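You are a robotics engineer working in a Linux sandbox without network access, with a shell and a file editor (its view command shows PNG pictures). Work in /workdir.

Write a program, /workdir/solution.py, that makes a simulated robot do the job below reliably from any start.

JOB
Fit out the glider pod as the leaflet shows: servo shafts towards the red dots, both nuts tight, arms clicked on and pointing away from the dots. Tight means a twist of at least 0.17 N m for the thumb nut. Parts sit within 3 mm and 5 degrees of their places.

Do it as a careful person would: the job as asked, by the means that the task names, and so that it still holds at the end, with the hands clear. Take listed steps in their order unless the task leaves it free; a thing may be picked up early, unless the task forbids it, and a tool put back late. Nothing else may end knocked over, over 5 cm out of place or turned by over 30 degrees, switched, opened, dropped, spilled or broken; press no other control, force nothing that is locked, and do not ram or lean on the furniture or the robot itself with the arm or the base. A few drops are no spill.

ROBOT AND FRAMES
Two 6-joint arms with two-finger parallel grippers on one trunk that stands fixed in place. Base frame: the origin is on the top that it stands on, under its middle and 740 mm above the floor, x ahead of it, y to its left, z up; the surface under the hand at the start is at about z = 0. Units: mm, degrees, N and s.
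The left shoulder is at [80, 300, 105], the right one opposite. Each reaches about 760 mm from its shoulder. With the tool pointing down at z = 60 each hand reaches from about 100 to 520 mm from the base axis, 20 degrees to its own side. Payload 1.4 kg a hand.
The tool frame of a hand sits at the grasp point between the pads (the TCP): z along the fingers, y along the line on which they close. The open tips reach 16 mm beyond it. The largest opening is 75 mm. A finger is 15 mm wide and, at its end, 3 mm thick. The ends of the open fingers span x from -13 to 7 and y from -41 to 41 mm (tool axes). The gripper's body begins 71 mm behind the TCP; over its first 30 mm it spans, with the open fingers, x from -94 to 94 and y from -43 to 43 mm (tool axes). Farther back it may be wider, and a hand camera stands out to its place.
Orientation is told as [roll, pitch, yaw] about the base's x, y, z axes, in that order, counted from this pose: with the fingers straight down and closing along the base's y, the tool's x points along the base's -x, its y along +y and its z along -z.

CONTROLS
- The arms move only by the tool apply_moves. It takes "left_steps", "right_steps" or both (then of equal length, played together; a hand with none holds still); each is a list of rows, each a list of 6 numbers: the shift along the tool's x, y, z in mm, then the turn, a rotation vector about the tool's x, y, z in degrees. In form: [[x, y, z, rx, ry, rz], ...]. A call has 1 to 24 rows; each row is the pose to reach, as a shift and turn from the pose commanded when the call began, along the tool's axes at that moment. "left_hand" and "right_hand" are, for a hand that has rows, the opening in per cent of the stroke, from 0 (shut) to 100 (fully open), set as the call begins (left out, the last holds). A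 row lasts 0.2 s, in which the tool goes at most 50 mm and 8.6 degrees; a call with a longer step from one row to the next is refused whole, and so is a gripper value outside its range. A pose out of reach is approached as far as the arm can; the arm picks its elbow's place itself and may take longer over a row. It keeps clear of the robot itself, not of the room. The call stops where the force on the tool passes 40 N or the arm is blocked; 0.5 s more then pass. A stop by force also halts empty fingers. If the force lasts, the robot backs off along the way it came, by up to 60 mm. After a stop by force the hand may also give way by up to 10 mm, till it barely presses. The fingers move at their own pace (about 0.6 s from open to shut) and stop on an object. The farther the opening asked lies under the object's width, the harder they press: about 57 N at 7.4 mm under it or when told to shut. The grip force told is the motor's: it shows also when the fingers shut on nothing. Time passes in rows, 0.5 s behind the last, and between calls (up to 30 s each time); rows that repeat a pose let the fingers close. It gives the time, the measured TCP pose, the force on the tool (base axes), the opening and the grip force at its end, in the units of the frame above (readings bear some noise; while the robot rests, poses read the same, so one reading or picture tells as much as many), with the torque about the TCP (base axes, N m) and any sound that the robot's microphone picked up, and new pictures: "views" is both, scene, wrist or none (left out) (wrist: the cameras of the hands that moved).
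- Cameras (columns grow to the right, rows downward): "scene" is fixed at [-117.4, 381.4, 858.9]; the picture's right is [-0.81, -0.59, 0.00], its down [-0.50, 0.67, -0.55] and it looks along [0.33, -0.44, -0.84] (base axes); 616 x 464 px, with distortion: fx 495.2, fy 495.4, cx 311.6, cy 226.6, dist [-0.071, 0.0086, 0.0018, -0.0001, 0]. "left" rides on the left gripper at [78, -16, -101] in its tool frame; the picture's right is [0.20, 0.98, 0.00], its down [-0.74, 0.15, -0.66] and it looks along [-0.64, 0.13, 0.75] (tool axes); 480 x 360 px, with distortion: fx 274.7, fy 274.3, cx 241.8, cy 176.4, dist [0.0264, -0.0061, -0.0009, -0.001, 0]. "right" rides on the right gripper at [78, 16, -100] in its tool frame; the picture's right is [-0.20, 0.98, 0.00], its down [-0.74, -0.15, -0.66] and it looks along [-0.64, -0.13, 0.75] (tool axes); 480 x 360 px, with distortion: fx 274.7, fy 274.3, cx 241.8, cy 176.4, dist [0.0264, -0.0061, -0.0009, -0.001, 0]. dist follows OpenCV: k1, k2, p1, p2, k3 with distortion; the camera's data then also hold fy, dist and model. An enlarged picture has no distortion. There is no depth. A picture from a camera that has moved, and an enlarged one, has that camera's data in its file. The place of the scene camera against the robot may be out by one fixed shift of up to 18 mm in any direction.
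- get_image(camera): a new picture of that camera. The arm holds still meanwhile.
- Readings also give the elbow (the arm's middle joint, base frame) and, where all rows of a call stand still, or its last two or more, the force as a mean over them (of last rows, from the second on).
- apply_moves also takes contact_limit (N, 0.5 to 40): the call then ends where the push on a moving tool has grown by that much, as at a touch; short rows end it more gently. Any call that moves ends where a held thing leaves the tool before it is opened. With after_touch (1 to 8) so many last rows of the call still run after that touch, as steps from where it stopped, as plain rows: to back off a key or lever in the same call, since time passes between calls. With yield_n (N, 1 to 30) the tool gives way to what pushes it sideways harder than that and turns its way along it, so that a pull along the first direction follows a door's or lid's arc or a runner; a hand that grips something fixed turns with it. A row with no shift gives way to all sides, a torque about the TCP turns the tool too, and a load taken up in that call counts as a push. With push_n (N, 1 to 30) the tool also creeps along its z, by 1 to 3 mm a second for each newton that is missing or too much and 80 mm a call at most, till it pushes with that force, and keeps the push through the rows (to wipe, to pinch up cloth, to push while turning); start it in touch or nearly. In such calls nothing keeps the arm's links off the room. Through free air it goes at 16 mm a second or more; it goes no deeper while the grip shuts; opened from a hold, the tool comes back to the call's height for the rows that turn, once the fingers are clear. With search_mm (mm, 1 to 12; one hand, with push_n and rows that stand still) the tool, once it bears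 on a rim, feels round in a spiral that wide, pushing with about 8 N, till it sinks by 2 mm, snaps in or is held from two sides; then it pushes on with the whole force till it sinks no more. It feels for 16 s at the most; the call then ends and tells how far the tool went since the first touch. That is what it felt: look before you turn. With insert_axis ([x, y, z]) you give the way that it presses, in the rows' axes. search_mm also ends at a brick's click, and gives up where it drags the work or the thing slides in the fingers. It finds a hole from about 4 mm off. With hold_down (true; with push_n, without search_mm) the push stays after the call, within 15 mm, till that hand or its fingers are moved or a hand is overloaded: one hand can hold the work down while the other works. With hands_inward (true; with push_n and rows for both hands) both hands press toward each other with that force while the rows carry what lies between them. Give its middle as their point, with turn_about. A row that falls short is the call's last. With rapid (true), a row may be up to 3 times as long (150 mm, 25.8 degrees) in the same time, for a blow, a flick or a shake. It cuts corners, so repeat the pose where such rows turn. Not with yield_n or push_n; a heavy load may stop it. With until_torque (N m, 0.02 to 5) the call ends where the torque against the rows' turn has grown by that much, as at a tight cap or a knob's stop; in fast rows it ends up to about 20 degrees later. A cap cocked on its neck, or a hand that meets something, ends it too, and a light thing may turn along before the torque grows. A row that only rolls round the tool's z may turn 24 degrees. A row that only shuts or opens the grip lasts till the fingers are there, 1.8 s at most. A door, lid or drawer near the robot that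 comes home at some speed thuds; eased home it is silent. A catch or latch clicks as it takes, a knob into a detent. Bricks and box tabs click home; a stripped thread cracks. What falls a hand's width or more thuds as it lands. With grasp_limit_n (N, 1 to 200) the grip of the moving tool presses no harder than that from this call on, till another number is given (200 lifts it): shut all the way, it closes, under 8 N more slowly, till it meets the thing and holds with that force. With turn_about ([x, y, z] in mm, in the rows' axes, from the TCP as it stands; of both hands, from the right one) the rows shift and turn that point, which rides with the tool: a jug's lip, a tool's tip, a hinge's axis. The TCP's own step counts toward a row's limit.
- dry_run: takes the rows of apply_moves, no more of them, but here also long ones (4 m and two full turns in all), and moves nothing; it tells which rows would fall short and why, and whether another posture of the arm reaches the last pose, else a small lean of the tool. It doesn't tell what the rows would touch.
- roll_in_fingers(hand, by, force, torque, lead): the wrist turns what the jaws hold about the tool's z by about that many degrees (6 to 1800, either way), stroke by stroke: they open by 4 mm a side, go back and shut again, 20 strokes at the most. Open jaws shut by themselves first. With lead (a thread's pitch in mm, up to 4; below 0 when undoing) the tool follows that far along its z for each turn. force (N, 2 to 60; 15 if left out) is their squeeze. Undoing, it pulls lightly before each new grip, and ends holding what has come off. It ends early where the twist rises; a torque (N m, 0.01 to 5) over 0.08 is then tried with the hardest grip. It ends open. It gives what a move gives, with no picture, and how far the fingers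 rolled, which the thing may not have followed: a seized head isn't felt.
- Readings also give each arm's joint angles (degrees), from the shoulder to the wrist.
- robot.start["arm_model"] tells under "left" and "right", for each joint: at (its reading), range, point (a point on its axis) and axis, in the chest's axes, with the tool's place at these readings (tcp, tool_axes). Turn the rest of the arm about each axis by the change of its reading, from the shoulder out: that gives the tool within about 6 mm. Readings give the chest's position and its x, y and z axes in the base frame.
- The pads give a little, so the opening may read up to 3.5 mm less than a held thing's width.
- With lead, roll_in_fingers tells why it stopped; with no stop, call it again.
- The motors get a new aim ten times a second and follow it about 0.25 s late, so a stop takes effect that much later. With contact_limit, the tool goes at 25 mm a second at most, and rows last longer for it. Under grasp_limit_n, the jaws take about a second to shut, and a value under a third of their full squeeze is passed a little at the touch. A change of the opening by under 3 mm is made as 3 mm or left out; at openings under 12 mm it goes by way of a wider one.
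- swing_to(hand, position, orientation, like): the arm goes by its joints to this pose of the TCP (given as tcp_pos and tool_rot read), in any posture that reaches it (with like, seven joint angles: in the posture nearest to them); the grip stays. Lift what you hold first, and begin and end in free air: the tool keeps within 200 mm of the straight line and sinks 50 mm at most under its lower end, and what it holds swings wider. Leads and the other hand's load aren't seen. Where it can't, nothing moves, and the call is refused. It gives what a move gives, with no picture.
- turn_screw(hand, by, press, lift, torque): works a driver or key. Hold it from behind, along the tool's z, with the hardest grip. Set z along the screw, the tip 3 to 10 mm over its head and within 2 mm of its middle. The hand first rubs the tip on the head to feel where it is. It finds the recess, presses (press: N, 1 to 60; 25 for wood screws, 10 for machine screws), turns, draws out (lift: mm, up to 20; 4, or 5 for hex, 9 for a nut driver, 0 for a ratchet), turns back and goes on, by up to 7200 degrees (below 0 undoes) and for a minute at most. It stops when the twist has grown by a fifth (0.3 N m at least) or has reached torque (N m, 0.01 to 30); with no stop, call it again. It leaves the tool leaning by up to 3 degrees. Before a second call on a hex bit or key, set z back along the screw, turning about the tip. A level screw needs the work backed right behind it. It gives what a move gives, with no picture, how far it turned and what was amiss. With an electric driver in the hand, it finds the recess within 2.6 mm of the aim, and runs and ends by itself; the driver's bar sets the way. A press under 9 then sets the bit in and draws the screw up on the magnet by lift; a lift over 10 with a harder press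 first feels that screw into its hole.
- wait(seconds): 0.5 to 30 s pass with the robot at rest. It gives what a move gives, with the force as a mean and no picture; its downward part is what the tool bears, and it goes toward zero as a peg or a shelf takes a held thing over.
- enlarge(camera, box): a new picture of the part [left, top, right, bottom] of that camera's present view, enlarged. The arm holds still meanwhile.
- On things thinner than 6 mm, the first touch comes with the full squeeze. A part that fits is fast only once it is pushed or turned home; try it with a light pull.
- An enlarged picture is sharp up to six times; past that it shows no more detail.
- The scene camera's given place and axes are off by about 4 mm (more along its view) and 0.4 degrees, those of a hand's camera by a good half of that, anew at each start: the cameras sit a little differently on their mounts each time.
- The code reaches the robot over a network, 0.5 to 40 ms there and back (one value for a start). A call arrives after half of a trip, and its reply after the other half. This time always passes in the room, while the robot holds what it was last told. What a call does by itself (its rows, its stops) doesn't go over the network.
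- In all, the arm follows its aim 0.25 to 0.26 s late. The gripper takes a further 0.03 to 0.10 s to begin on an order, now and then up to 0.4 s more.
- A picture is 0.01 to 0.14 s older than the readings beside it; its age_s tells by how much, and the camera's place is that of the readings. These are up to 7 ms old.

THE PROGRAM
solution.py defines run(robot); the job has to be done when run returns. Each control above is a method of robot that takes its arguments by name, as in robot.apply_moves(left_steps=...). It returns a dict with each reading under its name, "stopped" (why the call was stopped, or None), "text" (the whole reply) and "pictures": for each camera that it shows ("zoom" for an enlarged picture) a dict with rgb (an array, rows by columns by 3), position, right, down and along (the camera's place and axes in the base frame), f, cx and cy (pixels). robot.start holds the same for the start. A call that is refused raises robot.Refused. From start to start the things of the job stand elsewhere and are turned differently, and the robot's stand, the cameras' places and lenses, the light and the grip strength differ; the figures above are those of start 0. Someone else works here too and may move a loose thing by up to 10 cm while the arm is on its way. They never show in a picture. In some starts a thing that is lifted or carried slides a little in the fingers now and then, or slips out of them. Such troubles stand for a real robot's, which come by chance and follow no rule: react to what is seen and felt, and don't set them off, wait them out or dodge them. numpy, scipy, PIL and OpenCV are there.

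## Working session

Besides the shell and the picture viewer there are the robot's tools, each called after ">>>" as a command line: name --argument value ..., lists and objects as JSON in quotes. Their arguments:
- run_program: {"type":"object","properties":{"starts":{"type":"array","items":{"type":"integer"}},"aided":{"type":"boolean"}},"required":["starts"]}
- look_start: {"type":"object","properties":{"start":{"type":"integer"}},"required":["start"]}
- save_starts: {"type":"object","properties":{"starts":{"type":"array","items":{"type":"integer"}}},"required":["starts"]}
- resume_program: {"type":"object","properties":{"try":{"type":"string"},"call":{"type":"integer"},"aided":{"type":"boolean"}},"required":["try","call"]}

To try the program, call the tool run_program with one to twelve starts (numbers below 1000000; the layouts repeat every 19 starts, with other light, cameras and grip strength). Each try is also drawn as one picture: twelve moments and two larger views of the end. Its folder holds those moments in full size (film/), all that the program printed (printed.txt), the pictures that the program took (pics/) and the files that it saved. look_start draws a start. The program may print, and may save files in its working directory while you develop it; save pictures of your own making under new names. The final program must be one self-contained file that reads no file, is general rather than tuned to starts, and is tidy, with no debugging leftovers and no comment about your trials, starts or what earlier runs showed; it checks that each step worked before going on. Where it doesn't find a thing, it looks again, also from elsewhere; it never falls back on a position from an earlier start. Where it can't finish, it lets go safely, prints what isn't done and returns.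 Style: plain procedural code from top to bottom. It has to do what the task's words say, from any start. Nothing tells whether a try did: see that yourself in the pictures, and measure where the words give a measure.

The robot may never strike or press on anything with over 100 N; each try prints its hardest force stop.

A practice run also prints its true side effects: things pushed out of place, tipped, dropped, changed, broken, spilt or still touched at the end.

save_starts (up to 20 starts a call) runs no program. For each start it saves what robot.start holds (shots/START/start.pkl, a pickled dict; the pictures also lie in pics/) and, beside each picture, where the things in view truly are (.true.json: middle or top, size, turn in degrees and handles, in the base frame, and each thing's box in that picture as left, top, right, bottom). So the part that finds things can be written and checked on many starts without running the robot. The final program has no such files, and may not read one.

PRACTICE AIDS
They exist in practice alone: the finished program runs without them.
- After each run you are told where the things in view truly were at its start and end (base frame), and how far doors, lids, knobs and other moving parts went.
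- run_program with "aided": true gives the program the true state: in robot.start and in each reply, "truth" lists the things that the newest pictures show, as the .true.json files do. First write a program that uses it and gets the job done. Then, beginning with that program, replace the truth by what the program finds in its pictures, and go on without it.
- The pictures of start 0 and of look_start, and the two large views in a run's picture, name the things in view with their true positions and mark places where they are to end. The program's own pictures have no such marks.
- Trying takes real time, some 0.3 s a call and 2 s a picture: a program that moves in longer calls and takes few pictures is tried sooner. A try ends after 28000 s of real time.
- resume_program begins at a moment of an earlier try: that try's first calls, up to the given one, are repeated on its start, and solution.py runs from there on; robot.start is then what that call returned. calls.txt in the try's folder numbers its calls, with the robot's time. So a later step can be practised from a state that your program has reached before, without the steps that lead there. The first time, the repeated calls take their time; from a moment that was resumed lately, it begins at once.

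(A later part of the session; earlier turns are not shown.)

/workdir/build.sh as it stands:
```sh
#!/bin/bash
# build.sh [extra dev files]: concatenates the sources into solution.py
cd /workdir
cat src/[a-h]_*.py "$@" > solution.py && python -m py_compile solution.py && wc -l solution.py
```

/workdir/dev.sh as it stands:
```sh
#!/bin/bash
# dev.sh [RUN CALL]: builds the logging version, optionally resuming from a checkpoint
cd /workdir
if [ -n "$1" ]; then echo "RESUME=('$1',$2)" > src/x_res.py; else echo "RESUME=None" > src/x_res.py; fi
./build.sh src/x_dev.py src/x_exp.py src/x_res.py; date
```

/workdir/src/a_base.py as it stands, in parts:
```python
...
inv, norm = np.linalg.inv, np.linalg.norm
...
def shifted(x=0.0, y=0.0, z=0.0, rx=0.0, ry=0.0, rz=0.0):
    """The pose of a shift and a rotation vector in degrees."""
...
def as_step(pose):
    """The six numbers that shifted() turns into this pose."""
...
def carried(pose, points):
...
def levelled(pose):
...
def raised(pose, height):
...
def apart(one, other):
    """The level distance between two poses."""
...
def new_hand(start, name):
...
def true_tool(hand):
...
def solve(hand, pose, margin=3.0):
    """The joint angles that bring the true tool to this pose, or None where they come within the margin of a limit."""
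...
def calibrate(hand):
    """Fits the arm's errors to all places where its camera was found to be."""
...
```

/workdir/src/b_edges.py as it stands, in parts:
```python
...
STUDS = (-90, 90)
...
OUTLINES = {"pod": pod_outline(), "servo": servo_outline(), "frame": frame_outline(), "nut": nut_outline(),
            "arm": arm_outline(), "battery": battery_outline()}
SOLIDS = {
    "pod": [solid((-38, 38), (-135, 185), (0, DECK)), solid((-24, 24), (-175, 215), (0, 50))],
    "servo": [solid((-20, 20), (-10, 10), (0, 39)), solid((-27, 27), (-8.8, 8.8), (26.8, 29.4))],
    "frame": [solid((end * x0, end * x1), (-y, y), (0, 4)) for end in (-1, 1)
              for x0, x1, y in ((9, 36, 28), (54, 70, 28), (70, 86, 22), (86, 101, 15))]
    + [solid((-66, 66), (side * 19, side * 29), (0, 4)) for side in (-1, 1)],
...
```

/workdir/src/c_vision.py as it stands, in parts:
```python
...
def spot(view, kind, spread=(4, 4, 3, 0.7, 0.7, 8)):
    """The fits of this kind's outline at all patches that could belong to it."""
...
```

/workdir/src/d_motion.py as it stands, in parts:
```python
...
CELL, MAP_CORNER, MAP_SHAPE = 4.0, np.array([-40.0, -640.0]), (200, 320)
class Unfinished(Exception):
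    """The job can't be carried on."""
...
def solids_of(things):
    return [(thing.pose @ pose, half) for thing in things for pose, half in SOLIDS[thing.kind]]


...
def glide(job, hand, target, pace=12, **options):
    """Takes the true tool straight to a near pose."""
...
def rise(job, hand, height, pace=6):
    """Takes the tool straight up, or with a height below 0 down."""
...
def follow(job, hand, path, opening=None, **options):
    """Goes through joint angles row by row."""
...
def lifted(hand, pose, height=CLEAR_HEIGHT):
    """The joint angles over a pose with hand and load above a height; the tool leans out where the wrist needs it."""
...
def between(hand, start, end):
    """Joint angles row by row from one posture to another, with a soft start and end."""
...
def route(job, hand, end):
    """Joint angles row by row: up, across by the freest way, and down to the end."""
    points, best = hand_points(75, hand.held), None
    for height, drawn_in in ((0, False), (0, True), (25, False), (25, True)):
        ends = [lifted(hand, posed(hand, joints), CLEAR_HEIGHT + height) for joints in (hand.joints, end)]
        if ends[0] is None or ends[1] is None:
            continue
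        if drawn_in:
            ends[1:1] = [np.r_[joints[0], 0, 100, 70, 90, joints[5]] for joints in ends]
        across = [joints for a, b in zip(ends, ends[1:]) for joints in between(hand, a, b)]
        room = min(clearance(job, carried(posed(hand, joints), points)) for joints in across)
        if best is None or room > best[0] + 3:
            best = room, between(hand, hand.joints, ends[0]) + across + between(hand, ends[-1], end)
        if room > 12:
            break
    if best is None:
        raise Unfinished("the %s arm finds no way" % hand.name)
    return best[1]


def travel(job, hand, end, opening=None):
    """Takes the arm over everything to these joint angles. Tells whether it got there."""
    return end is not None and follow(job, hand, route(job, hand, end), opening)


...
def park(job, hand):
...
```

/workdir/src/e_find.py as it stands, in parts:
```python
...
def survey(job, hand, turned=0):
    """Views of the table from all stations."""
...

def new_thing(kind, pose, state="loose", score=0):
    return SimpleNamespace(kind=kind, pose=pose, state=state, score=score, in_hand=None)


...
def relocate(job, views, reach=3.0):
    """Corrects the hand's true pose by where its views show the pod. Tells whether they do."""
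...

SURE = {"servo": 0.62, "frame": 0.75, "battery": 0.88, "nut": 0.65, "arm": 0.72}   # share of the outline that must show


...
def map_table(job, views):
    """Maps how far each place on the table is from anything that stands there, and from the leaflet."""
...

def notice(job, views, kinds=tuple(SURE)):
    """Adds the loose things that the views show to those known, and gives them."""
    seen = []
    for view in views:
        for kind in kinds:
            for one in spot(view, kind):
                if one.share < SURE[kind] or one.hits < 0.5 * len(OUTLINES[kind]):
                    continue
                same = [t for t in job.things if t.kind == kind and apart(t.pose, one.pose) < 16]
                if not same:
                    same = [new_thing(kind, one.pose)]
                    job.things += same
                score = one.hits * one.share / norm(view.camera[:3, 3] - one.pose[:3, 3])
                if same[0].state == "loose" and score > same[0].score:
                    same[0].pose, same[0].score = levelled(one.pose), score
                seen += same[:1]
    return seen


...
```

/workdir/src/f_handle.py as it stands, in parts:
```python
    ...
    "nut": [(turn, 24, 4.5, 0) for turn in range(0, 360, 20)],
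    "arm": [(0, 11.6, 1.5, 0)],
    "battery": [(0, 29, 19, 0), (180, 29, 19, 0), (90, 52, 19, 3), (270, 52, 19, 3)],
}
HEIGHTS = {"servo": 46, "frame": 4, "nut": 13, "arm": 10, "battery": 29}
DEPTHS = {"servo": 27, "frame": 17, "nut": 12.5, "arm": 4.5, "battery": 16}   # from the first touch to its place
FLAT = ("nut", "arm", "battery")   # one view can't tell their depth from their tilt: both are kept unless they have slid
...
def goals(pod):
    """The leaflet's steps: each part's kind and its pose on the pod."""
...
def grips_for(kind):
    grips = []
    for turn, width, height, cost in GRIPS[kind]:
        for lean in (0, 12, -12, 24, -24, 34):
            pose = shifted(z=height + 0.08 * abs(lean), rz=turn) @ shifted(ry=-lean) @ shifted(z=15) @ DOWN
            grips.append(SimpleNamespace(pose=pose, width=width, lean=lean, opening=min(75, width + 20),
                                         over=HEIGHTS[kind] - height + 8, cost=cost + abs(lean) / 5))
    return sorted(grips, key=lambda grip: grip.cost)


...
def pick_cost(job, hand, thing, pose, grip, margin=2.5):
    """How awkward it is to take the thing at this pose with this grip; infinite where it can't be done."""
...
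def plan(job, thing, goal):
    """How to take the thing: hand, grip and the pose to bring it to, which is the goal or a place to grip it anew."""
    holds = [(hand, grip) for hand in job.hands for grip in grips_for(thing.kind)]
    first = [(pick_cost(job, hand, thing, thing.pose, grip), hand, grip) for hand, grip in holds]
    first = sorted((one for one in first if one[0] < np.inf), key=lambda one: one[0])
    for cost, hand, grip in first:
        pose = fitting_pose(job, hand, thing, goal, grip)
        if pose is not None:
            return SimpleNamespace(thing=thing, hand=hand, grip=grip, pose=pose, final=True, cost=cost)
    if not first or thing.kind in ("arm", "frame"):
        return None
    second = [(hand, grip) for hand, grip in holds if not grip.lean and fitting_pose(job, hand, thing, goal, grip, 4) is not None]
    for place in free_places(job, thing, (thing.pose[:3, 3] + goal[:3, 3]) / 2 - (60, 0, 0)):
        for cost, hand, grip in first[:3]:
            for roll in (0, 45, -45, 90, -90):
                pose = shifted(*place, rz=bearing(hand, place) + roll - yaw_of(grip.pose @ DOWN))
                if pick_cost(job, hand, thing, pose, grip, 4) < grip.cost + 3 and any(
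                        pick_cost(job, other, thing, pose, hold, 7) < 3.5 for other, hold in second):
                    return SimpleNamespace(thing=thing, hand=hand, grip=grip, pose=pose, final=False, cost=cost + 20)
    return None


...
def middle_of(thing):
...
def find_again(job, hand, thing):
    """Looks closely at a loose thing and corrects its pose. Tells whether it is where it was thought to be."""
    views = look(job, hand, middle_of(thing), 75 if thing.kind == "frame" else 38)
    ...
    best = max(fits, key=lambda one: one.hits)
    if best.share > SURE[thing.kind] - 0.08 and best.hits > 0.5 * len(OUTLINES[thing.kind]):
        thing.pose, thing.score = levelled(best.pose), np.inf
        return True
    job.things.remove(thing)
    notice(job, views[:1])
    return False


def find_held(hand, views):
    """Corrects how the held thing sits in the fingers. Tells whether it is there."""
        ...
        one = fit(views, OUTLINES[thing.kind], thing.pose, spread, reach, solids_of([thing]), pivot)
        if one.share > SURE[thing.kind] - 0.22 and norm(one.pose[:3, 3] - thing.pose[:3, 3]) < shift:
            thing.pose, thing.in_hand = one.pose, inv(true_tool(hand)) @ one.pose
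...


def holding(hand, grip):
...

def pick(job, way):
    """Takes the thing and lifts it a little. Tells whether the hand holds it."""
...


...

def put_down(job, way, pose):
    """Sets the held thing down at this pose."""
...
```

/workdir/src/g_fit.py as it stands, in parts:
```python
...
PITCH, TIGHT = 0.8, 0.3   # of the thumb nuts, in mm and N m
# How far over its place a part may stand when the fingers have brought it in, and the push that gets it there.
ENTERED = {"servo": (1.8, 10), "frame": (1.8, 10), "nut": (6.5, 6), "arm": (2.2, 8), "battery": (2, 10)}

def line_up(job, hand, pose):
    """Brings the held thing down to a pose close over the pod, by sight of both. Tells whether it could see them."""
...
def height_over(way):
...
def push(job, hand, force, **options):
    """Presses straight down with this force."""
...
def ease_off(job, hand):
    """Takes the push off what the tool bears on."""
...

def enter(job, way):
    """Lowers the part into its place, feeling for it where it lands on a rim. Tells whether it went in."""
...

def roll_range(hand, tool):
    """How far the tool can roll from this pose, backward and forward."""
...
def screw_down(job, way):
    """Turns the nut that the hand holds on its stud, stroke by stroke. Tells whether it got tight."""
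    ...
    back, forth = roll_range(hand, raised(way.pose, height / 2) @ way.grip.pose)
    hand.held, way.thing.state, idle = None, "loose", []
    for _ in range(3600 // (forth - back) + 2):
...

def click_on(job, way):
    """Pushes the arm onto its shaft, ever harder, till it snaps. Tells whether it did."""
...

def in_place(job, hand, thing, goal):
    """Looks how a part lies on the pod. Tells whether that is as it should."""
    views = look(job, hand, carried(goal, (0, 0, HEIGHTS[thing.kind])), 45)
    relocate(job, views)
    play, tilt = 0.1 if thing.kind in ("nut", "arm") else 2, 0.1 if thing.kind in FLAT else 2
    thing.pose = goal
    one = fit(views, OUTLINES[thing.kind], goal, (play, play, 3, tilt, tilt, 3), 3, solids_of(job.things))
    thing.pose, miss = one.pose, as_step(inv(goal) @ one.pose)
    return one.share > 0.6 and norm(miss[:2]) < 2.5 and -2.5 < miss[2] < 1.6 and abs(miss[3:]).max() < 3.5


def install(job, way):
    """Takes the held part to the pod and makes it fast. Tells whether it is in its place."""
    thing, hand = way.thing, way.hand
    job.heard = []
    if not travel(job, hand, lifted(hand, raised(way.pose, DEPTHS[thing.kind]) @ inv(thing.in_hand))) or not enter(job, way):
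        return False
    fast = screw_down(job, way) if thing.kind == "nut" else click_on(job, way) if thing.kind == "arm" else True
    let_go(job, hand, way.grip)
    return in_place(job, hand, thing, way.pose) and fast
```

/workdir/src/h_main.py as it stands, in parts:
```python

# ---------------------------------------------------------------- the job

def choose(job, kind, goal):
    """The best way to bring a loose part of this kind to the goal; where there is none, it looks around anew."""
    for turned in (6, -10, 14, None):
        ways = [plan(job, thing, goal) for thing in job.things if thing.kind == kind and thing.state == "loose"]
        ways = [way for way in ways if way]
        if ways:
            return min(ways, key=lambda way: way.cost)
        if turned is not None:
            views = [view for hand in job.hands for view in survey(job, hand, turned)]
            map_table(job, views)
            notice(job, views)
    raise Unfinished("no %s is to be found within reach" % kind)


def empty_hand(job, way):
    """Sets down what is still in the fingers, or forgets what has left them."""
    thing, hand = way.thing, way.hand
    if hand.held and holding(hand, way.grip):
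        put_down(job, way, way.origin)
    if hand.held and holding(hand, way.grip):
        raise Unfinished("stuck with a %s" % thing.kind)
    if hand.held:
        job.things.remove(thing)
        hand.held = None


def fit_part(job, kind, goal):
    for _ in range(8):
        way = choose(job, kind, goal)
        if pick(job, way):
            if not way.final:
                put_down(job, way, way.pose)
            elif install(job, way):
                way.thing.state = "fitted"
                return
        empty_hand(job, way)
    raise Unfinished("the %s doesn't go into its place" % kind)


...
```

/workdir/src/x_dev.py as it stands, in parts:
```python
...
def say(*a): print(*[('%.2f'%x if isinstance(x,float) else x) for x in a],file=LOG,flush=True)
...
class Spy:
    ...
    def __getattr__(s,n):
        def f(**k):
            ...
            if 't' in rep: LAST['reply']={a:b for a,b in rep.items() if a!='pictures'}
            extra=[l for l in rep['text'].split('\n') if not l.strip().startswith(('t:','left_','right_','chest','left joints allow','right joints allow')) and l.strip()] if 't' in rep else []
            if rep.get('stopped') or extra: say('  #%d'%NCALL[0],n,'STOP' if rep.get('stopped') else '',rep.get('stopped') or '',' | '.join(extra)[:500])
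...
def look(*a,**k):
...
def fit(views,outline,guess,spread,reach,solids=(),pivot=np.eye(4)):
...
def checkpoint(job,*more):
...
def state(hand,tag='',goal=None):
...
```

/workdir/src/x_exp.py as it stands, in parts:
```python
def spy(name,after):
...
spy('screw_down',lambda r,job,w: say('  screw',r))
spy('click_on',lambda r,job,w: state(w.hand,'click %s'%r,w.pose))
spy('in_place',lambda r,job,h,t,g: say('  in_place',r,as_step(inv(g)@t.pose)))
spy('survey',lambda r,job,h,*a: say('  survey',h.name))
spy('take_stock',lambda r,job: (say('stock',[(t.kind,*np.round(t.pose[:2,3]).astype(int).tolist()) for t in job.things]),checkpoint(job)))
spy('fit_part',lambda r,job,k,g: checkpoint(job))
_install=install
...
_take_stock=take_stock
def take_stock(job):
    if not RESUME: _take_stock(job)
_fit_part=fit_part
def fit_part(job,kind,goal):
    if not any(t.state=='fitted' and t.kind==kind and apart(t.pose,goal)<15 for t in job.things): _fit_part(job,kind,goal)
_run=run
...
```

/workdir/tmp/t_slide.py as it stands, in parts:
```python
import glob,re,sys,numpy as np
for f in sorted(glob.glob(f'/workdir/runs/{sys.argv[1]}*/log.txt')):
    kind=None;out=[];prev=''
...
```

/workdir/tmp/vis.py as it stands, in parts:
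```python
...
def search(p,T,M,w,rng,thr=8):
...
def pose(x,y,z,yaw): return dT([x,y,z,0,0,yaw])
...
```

```bash
cd /workdir && cp -r src src_020 && python - <<'E'
import re
def sub(f,a,b):
    s=open('src/'+f).read();assert s.count(a)==1,(f,a,s.count(a));open('src/'+f,'w').write(s.replace(a,b))
# --- motion
sub('d_motion.py','''    return [(thing.pose @ pose, half) for thing in things for pose, half in SOLIDS[thing.kind]]''',
'''    return [(thing.pose @ pose, half) for thing in things if thing.state != "doubtful" for pose, half in SOLIDS[thing.kind]]''')
sub('d_motion.py','''    """Joint angles row by row: up, across by the freest way, and down to the end."""''','''    """Joint angles row by row: those that lead up, and those that lead across by the freest way and down to the end."""''')
sub('d_motion.py','''best = room, between(hand, hand.joints, ends[0]) + across + between(hand, ends[-1], end)''','''best = room, between(hand, hand.joints, ends[0]), across + between(hand, ends[-1], end)''')
sub('d_motion.py','''    return best[1]
''','''    return best[1:]
''')
sub('d_motion.py','''    """Takes the arm over everything to these joint angles. Tells whether it got there."""
    return end is not None and follow(job, hand, route(job, hand, end), opening)
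''','''    """Takes the arm over everything to these joint angles; the fingers move once they are clear. Tells whether it got there."""
    if end is None:
        return False
    up, onward = route(job, hand, end)
    if opening is None or len(up) < 2 and abs(up[0] - hand.joints).max() < 1:
        return follow(job, hand, up + onward, opening)
    return follow(job, hand, up) and follow(job, hand, onward, opening)
''')
# --- finding
sub('e_find.py','''    return SimpleNamespace(kind=kind, pose=pose, state=state, score=score, in_hand=None)
''','''    return SimpleNamespace(kind=kind, pose=pose, state=state, score=0, in_hand=None, tried=[])


def forget(job, thing):
    job.things = [other for other in job.things if other is not thing]
''')
sub('e_find.py','''def new_thing(kind, pose, state="loose", score=0):
''','''def new_thing(kind, pose, state):
    """A thing that is doubtful, loose, held or fitted."""
''')
sub('e_find.py','''SURE = {"servo": 0.62, "frame": 0.75, "battery": 0.88, "nut": 0.65, "arm": 0.72}   # share of the outline that must show
''','''# The share of its outline that must show: to be sure of a thing from afar, and to know it again from near.
SURE = {"servo": 0.66, "frame": 0.75, "battery": 0.88, "nut": 0.68, "arm": 0.85}
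KNOWN = {"servo": 0.54, "frame": 0.62, "battery": 0.75, "nut": 0.5, "arm": 0.64}
''')
s=open('src/e_find.py').read();a=s.index('def notice');b=s.index('def take_stock')
s=s[:a]+'''def notice(job, views):
    """Adds the loose things that the views show to those known."""
    for view in views:
        for kind in SURE:
            for one in spot(view, kind):
                if one.share < SURE[kind] - 0.14 or one.hits < 0.45 * len(OUTLINES[kind]):
                    continue
                same = [t for t in job.things if t.kind == kind and apart(t.pose, one.pose) < 16]
                if not same:
                    same = [new_thing(kind, one.pose, "doubtful")]
                    job.things += same
                thing, score = same[0], one.hits * one.share / norm(view.camera[:3, 3] - one.pose[:3, 3])
                if thing.state == "doubtful" and one.share > SURE[kind]:
                    thing.state, thing.score = "loose", 0
                if thing.state in ("doubtful", "loose") and score > thing.score:
                    thing.pose, thing.score = levelled(one.pose), score


'''+s[b:];open('src/e_find.py','w').write(s)
# --- handling
sub('f_handle.py','''"arm": [(0, 11.6, 1.5, 0)],''','''"arm": [(0, 11.6, 3.5, 0)],''')
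sub('f_handle.py','''    first = [(pick_cost(job, hand, thing, thing.pose, grip), hand, grip) for hand, grip in holds]
''','''    first = [(pick_cost(job, hand, thing, thing.pose, grip) + 3 * thing.tried.count((hand.name, grip.turn, grip.lean)), hand, grip)
             for hand, grip in holds]
''')
sub('f_handle.py','''SimpleNamespace(pose=pose, width=width, lean=lean, opening=min(75, width + 20),''','''SimpleNamespace(pose=pose, turn=turn, lean=lean, width=width, opening=min(75, width + 20),''')
sub('f_handle.py','''    if best.share > SURE[thing.kind] - 0.08 and best.hits > 0.5 * len(OUTLINES[thing.kind]):
        thing.pose, thing.score = levelled(best.pose), np.inf
        return True
    job.things.remove(thing)
''','''    if best.share > KNOWN[thing.kind] and best.hits > 0.5 * len(OUTLINES[thing.kind]):
        thing.pose, thing.state, thing.score = levelled(best.pose), "loose", np.inf
        return True
    forget(job, thing)
''')
sub('f_handle.py','one.share > SURE[thing.kind] - 0.22','one.share > KNOWN[thing.kind] - 0.12')
s=open('src/f_handle.py').read();a=s.index('def pick(');b=s.index('def put_down')
s=s[:a]+'''def hover(job, hand, tool, grip):
    """Takes the other arm out of the way and this open hand high over a pose. Tells whether it got there."""
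    for other in job.hands:
        if other is not hand:
            park(job, other)
    calibrate(hand)
    return travel(job, hand, lifted(hand, tool), grip.opening)


def come_near(job, hand, tool, grip):
    """Takes the fingers to just above what they are to grip at this pose. Tells whether they got there."""
    over = solve(hand, raised(tool, grip.over), 1)
    return over is not None and follow(job, hand, between(hand, hand.joints, over))


def grasp(job, hand, tool, grip):
    """Lowers the fingers to this pose and shuts them, anew if they end too high or too low. Tells whether they hold."""
    glide(job, hand, raised(tool, 5), 8)
    for _ in range(4):
        glide(job, hand, raised(tool, 1), 3)
        stand(job, hand, 1, 0)
        found = holding(hand, grip)
        if found and abs(true_tool(hand)[2, 3] - tool[2, 3]) < 2:
            return True
        stand(job, hand, 1, grip.opening)
        if not found:
            break
    rise(job, hand, grip.over + 6)
    return False


def pick(job, way):
    """Takes the thing and lifts it a little. Tells whether the hand holds it."""
    thing, hand, grip = way.thing, way.hand, way.grip
    if not hover(job, hand, thing.pose @ grip.pose, grip) or not find_again(job, hand, thing):
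        return False
    for _ in range(3):
        if not come_near(job, hand, thing.pose @ grip.pose, grip) or not find_again(job, hand, thing):
            return False
        if apart(true_tool(hand), thing.pose @ grip.pose) < 3:
            break
    way.origin, tool = thing.pose, thing.pose @ grip.pose
    if not grasp(job, hand, tool, grip):
        return False
    thing.state, thing.in_hand, hand.held = "held", inv(true_tool(hand)) @ thing.pose, thing
    thing.in_hand[1, 3] = 0
    glide(job, hand, raised(tool, grip.over), 6)
    return holding(hand, grip) and find_held(hand, look(job, hand, middle_of(thing), 45))


def let_go(job, hand, grip):
    """Opens the fingers and takes them up off the thing."""
    if hand.held:
        hand.held.state, hand.held = "loose", None
    stand(job, hand, 1, grip.width + 12)
    rise(job, hand, grip.over + 8)


'''+s[b:];open('src/f_handle.py','w').write(s)
# --- fitting
sub('g_fit.py','''# How far over its place a part may stand when the fingers have brought it in, and the push that gets it there.
ENTERED = {"servo": (1.8, 10), "frame": (1.8, 10), "nut": (6.5, 6), "arm": (2.2, 8), "battery": (2, 10)}''',
'''# How far over its place a part stands when the fingers have brought it in, how far at most, and the push that gets it there.
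ENTERED = {"servo": (1.8, 6, 10), "frame": (1.8, 5, 10), "nut": (6.5, 7.5, 6), "arm": (2.2, 2.2, 8), "battery": (2, 6, 10)}''')
s=open('src/g_fit.py').read()
a=s.index('def click_on');b=s.index('def in_place');click=s[a:b];s=s[:a]+s[b:]
a=s.index('def enter(');b=s.index('def roll_range')
s=s[:a]+'''def snapped(job):
    return any("snap" in sound or "click" in sound for sound in job.heard)


def click_on(job, hand):
    """Pushes the arm onto its shaft, ever harder, till it snaps. Tells whether it did."""
    for force in (14, 20, 26, 32):
        if not snapped(job):
            push(job, hand, force)
    ease_off(job, hand)
    return snapped(job)


def enter(job, way):
    """Lowers the part into its place, feeling for it where it keeps landing on a rim. Tells whether it went in."""
    hand, kind = way.hand, way.thing.kind
    snug, slack, force = ENTERED[kind]
    for attempt in range(5):
        if not holding(hand, way.grip) or not line_up(job, hand, raised(way.pose, DEPTHS[kind] + 2)):
            return False
        job.heard = []
        rise(job, hand, snug - 5.5 - height_over(way), 2.5)
        if height_over(way) > snug:
            push(job, hand, force)
        if height_over(way) > slack and attempt:
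            push(job, hand, force, search_mm=4)
        ease_off(job, hand)
        if snapped(job) and kind == "arm" or height_over(way) < slack and (kind != "arm" or click_on(job, hand)):
            return holding(hand, way.grip)
        rise(job, hand, DEPTHS[kind] + 12 - height_over(way), 4)
    return False


'''+s[b:]
a=s.index('def in_place')
s=s[:a]+'''def in_place(job, hand, thing, goal):
    """Looks how a part lies on the pod, if need be from several sides. Tells whether that is as it should."""
    play, tilt = 1.5 if thing.kind == "battery" else 0.1, 0.1 if thing.kind in FLAT else 2
    tool = true_tool(hand)
    for turn in (0, 25, -25):
        if turn and not travel(job, hand, lifted(hand, tool @ shifted(rz=turn))):
            continue
        thing.pose = goal
        views = look(job, hand, carried(goal, (0, 0, HEIGHTS[thing.kind])), 45)
        relocate(job, views)
        one = fit(views, OUTLINES[thing.kind], goal, (play, play, 3, tilt, tilt, 3), 3, solids_of(job.things))
        thing.pose, miss = one.pose, as_step(inv(goal) @ one.pose)
        if one.share > KNOWN[thing.kind] - 0.05 and norm(miss[:2]) < 2.8 and abs(miss[2]) < 2.2 and abs(miss[3:]).max() < 4:
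            return True
    return False


def tighten_again(job, way):
    """Takes hold of a nut on its stud anew and turns it on. Tells whether it is tight and in its place."""
    thing, hand, tool = way.thing, way.hand, way.pose @ way.grip.pose
    if not hover(job, hand, tool, way.grip) or not come_near(job, hand, raised(tool, 5), way.grip):
        return False
    relocate(job, look(job, hand, middle_of(thing), 45))
    thing.pose = raised(way.pose, np.clip(height_over(way), 0, 6))
    if not grasp(job, hand, thing.pose @ way.grip.pose, way.grip):
        return False
    tight = screw_down(job, way)
    let_go(job, hand, way.grip)
    return in_place(job, hand, thing, way.pose) and tight


def install(job, way):
    """Takes the held part to the pod and makes it fast. Tells whether it is in its place."""
    thing, hand = way.thing, way.hand
    if not travel(job, hand, lifted(hand, raised(way.pose, DEPTHS[thing.kind]) @ inv(thing.in_hand))) or not enter(job, way):
        return False
    fast = thing.kind != "nut" or screw_down(job, way)
    let_go(job, hand, way.grip)
    if in_place(job, hand, thing, way.pose) and fast:
        return True
    return thing.kind == "nut" and (tighten_again(job, way) or tighten_again(job, way))
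'''
s=s.replace('''    hand.held, way.thing.state, idle = None, "loose", []''','''    hand.held, way.thing.state, idle = None, "loose", []''')
open('src/g_fit.py','w').write(s)
open('src/h_main.py','w').write('''

# ---------------------------------------------------------------- the job

def choose(job, kind, goal):
    """The best way to bring a loose part of this kind to the goal; where there is none, it looks around anew."""
    for turned in (6, -10, 14, None):
        loose = [thing for thing in job.things if thing.kind == kind and thing.state == "loose"]
        doubtful = [thing for thing in job.things if thing.kind == kind and thing.state == "doubtful"]
        for things in ([thing for thing in loose if apart(thing.pose, goal) < 20], loose, doubtful):
            ways = [way for way in (plan(job, thing, goal) for thing in things) if way]
            if ways:
                return min(ways, key=lambda way: way.cost)
        if turned is not None:
            views = [view for hand in job.hands for view in survey(job, hand, turned)]
            map_table(job, views)
            notice(job, views)
    raise Unfinished("no %s is to be found within reach" % kind)


def empty_hand(job, way):
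    """Sets down what is still in the fingers, or forgets what has left them."""
    thing, hand = way.thing, way.hand
    for _ in range(2):
        if hand.held and holding(hand, way.grip):
            put_down(job, way, way.origin)
    if hand.held and holding(hand, way.grip):
        raise Unfinished("the %s can't be set down" % thing.kind)
    if hand.held:
        forget(job, thing)
        hand.held = None


def fit_part(job, kind, goal):
    """Brings one part to its place, by a stop on the table where it needs another grip. Gives the way that did it."""
    for _ in range(10):
        way = job.way = choose(job, kind, goal)
        way.thing.tried.append((way.hand.name, way.grip.turn, way.grip.lean))
        if pick(job, way):
            if not way.final:
                put_down(job, way, way.pose)
            elif install(job, way):
                way.thing.state = "fitted"
                return way
        empty_hand(job, way)
    raise Unfinished("the %s doesn't go into its place" % kind)


def fit_out(job):
    """Takes the leaflet's steps in their order."""
    nuts = []
    for kind, goal in goals(job.pod.pose):
        way = fit_part(job, kind, goal)
        if kind == "nut":
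            nuts.append(way)
        if kind == "nut" and len(nuts) == len(STUDS):   # the frame settles under the second nut, which may slacken the first
            if not tighten_again(job, nuts[0]) and not tighten_again(job, nuts[0]):
                raise Unfinished("the first nut doesn't stay tight")
            nuts[0].thing.state = "fitted"


def new_job(robot):
    return SimpleNamespace(
        robot=robot, hands=[new_hand(robot.start, name) for name in ("left", "right")], things=[], heard=[], way=None,
        free=np.zeros(MAP_SHAPE, bool), bright=np.zeros(MAP_SHAPE, bool), leaflet_distance=np.full(MAP_SHAPE, 500.0))


def run(robot):
    job = new_job(robot)
    try:
        take_stock(job)
        fit_out(job)
        print("The pod is fitted out.")
    except (Unfinished, robot.Refused) as trouble:
        fitted = [thing.kind for thing in job.things if thing.state == "fitted"]
        missing = ["%s (%d)" % (kind, count - fitted.count(kind)) for kind, count in COUNTS.items() if fitted.count(kind) < count]
        print("Stopped: %s. Not fitted: %s." % (trouble, ", ".join(missing)))
    for hand in job.hands:
        try:
            if hand.held:
                empty_hand(job, job.way)
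            park(job, hand)
        except (Unfinished, robot.Refused) as trouble:
            print("The %s hand stays where it is: %s." % (hand.name, trouble))
''')
sub('f_handle.py','''HEIGHTS = {''','''COUNTS = {"servo": 3, "frame": 1, "nut": 2, "arm": 3, "battery": 1}
HEIGHTS = {''')
# --- dev wrappers
sub('x_exp.py','''spy('click_on',lambda r,job,w: state(w.hand,'click %s'%r,w.pose))''','''spy('click_on',lambda r,job,h: state(h,'click %s'%r,LAST['goal']))
spy('tighten_again',lambda r,job,w: say('  again',r))
_stand=stand
def stand(job,hand,rows,opening=None,**k):
    z=true_tool(hand)[2,3];r=_stand(job,hand,rows,opening,**k);fr=sys._getframe(1)
    if fr.f_code.co_name=='grasp' and opening==0: say('    shut dz',float(z-fr.f_locals['tool'][2,3]),as_step(inv(fr.f_locals['tool'])@true_tool(hand))[:3],hand.width)
    return r''')
sub('x_exp.py','''spy('fit_part',lambda r,job,k,g: checkpoint(job))''','''spy('fit_part',lambda r,job,k,g: (job.__dict__.setdefault('done',[]).append(r),checkpoint(job)))''')
sub('x_exp.py','''    if not any(t.state=='fitted' and t.kind==kind and apart(t.pose,goal)<15 for t in job.things): _fit_part(job,kind,goal)''',
'''    for w in getattr(job,'done',[]):
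        if w.thing.kind==kind and apart(w.pose,goal)<15: return w
    return _fit_part(job,kind,goal)
_tighten_again=tighten_again
def tighten_again(job,way): return any(w.thing.kind=='arm' for w in getattr(job,'done',[])) or _tighten_again(job,way)''')
sub('x_dev.py',''''left joints allow','right joints allow')''',''''left joints allow','right joints allow','stops so far')''')
sub('x_exp.py','''[(t.kind,*np.round''','''[(t.kind+'?'*(t.state=='doubtful'),*np.round''')
E
./dev.sh && cd tmp && OMP_NUM_THREADS=1 timeout 500 python t_plan.py 2>&1 | tail -5 | cut -c1-250
```

```text
1417 solution.py
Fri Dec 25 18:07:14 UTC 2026
    job=truth_job(n);P=job.pod.pose;out=[];t0=time.time()
  File "/workdir/tmp/t_plan.py", line 17, in truth_job
    if k: job.things.append(new_thing(k,p))
                            ~~~~~~~~~^^^^^
TypeError: new_thing() missing 1 required positional argument: 'state'
```

```bash
cd /workdir && python - <<'E'
def sub(f,a,b):
    s=open(f).read();assert s.count(a)==1,(f,a,s.count(a));open(f,'w').write(s.replace(a,b))
sub('src/f_handle.py','''    glide(job, hand, raised(tool, grip.over), 6)
    return holding''','''    gripped_at = true_tool(hand)[2, 3]
    glide(job, hand, raised(tool, grip.over + 2), 6)
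    if true_tool(hand)[2, 3] < gripped_at + 4:   # it is fast to something
        let_go(job, hand, grip)
        return False
    return holding''')
sub('tmp/t_plan.py','new_thing(k,p)','new_thing(k,p,"loose")')
E
cat > tmp/sm.py <<'E'
# sm.py RUN : one-line-per-event summary of the troubles in each try
import glob,re,sys,os
for d in sorted(glob.glob(f'/workdir/runs/{sys.argv[1]}_start*'),key=lambda s:int(s.split('start')[1])):
    L=open(d+'/log.txt').read().split('\n');out=[];lined=0
    for l in L:
        w=l.split()
        if l.startswith('WAY'): out.append(' |%s%s%s%s%s'%(w[2][0],w[1],w[3][0].upper(),'' if w[5]=='0' else '/'+w[5],'' if w[6]=='True' else ' relay'));lined=0;shut=0
        elif ' lined ' in l:
            lined+=1
            if 'False' in l: out.append('LINE!')
            elif lined>1: out.append('re')
        elif 'shut dz' in l:
            shut+=1
            if shut>1: out.append('g')
        elif re.search('(pick|enter|click|screw|in_place|again) False',l): out.append(re.search('(pick|enter|click|screw|in_place|again) False',l)[1].upper()+'!')
        elif 'STOP' in l and 'torque grew' not in l: out.append('STOP(%s %s)'%(w[0],re.sub(r'.*?hand\): ','',l,1)[:48]))
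        elif 'leant' in l: out.append('LEANT'+w[0])
        elif 'heard' in l and 'snap' not in l: out.append('H(%s)'%re.search('heard:? (.{0,20})',l)[1])
        elif 'survey' in l and out: out.append('survey')
    print(d.split('start')[1],open(d+'/printed.txt').read().strip()[-90:].replace('\n',' '),'::',' '.join(out)[:int(sys.argv[2]) if len(sys.argv)>2 else 520])
E
./dev.sh && cd tmp && OMP_NUM_THREADS=1 timeout 550 python t_plan.py 2>&1 | tail -19 | cut -c1-170
```

```text
1421 solution.py
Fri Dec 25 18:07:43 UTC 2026
0 [185.   0.] s:r0 s:l0 s:l0 f:r0 n:r0 n:r0/24>l0 a:r0 a:r0 a:r-12 b:l0 3s
1 [285.   0.] s:l0 s:l0 s:l0/20>l0 f:r0 n:r0 n:r0/24>l0 a:r0 a:r0 a:r12 b:l0 4s
2 [285.   0.] s:r0 s:l0 s:l0/20>l0 f:r0 n:r0 n:r0/24>l0 a:r0 a:r0 a:r12 b:l12 4s
3 [ 185. -100.] s:r0 s:r0 s:l0 f:r0 n:r0 n:r0 a:r0 a:r0 a:r-12 b:l0 3s
4 [ 285. -100.] s:l-12 s:l0 s:l24 f:r0 n:r0 n:r0(4) a:r0 a:r0 a:r0 b:l0 3s
5 [185.   0.] s:l0 s:l0 s:l0 f:r0 n:r0 n:l0 a:r0 a:r0 a:- b:l0 3s
6 [235.  50.] s:l12 s:l-12 s:l0/54>l0 f:l0 n:l0 n:l0(6) a:r0 a:r0 a:r12 b:l0 3s
7 [285.   0.] s:l0 s:l0 s:l12 f:r0 n:r0 n:r0/24>l0 a:r0 a:r0 a:r12 b:- 3s
8 [ 285. -100.] s:r0 s:l0 s:l12 f:r0 n:r0 n:r0 a:r0 a:r0 a:r0 b:r12 3s
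9 [285. 100.] s:l0 s:l12 s:l0/20>l0 f:l0 n:r0 n:r0/24>l0 a:r12 a:r12 a:l34 b:l12 4s
10 [285.  50.] s:l0 s:l24 s:l0/20>l0 f:l12 n:r0 n:- a:r0 a:r12 a:r12 b:l0 2s
11 [285. 100.] s:l0 s:l0 s:l0 f:l0 n:r0 n:- a:r12 a:r12 a:l34 b:l0 2s
12 [285. 100.] s:l0 s:l0 s:l-12(2) f:l0 n:l0 n:r0/24>l0 a:r12 a:r12 a:l34 b:l34/52 4s
13 [285.  50.] s:l0 s:l0 s:l24 f:l12 n:r0 n:r0/24>l0 a:r0 a:r12 a:r12 b:l0 4s
14 [185.   0.] s:l0 s:l0 s:r0 f:r0 n:r0 n:- a:r0 a:r0 a:r-12 b:l0 2s
15 [185. -50.] s:l0 s:r0 s:r12(5) f:r0 n:r0 n:r0 a:r0 a:r0 a:r-12 b:l0 3s
16 [285. -50.] s:l12 s:l-12 s:- f:r0 n:r0 n:r0/24>l0 a:r0 a:r0 a:r0 b:l0 3s
17 [185.   0.] s:l0 s:l0 s:l0(3) f:r0 n:r0(6) n:- a:r0 a:r0 a:r-12 b:l0 2s
18 [285.   0.] s:l0 s:l0 s:l12/20>l0 f:r0 n:r0 n:r0/24>l0 a:r0 a:r0 a:r12 b:r24 5s
```

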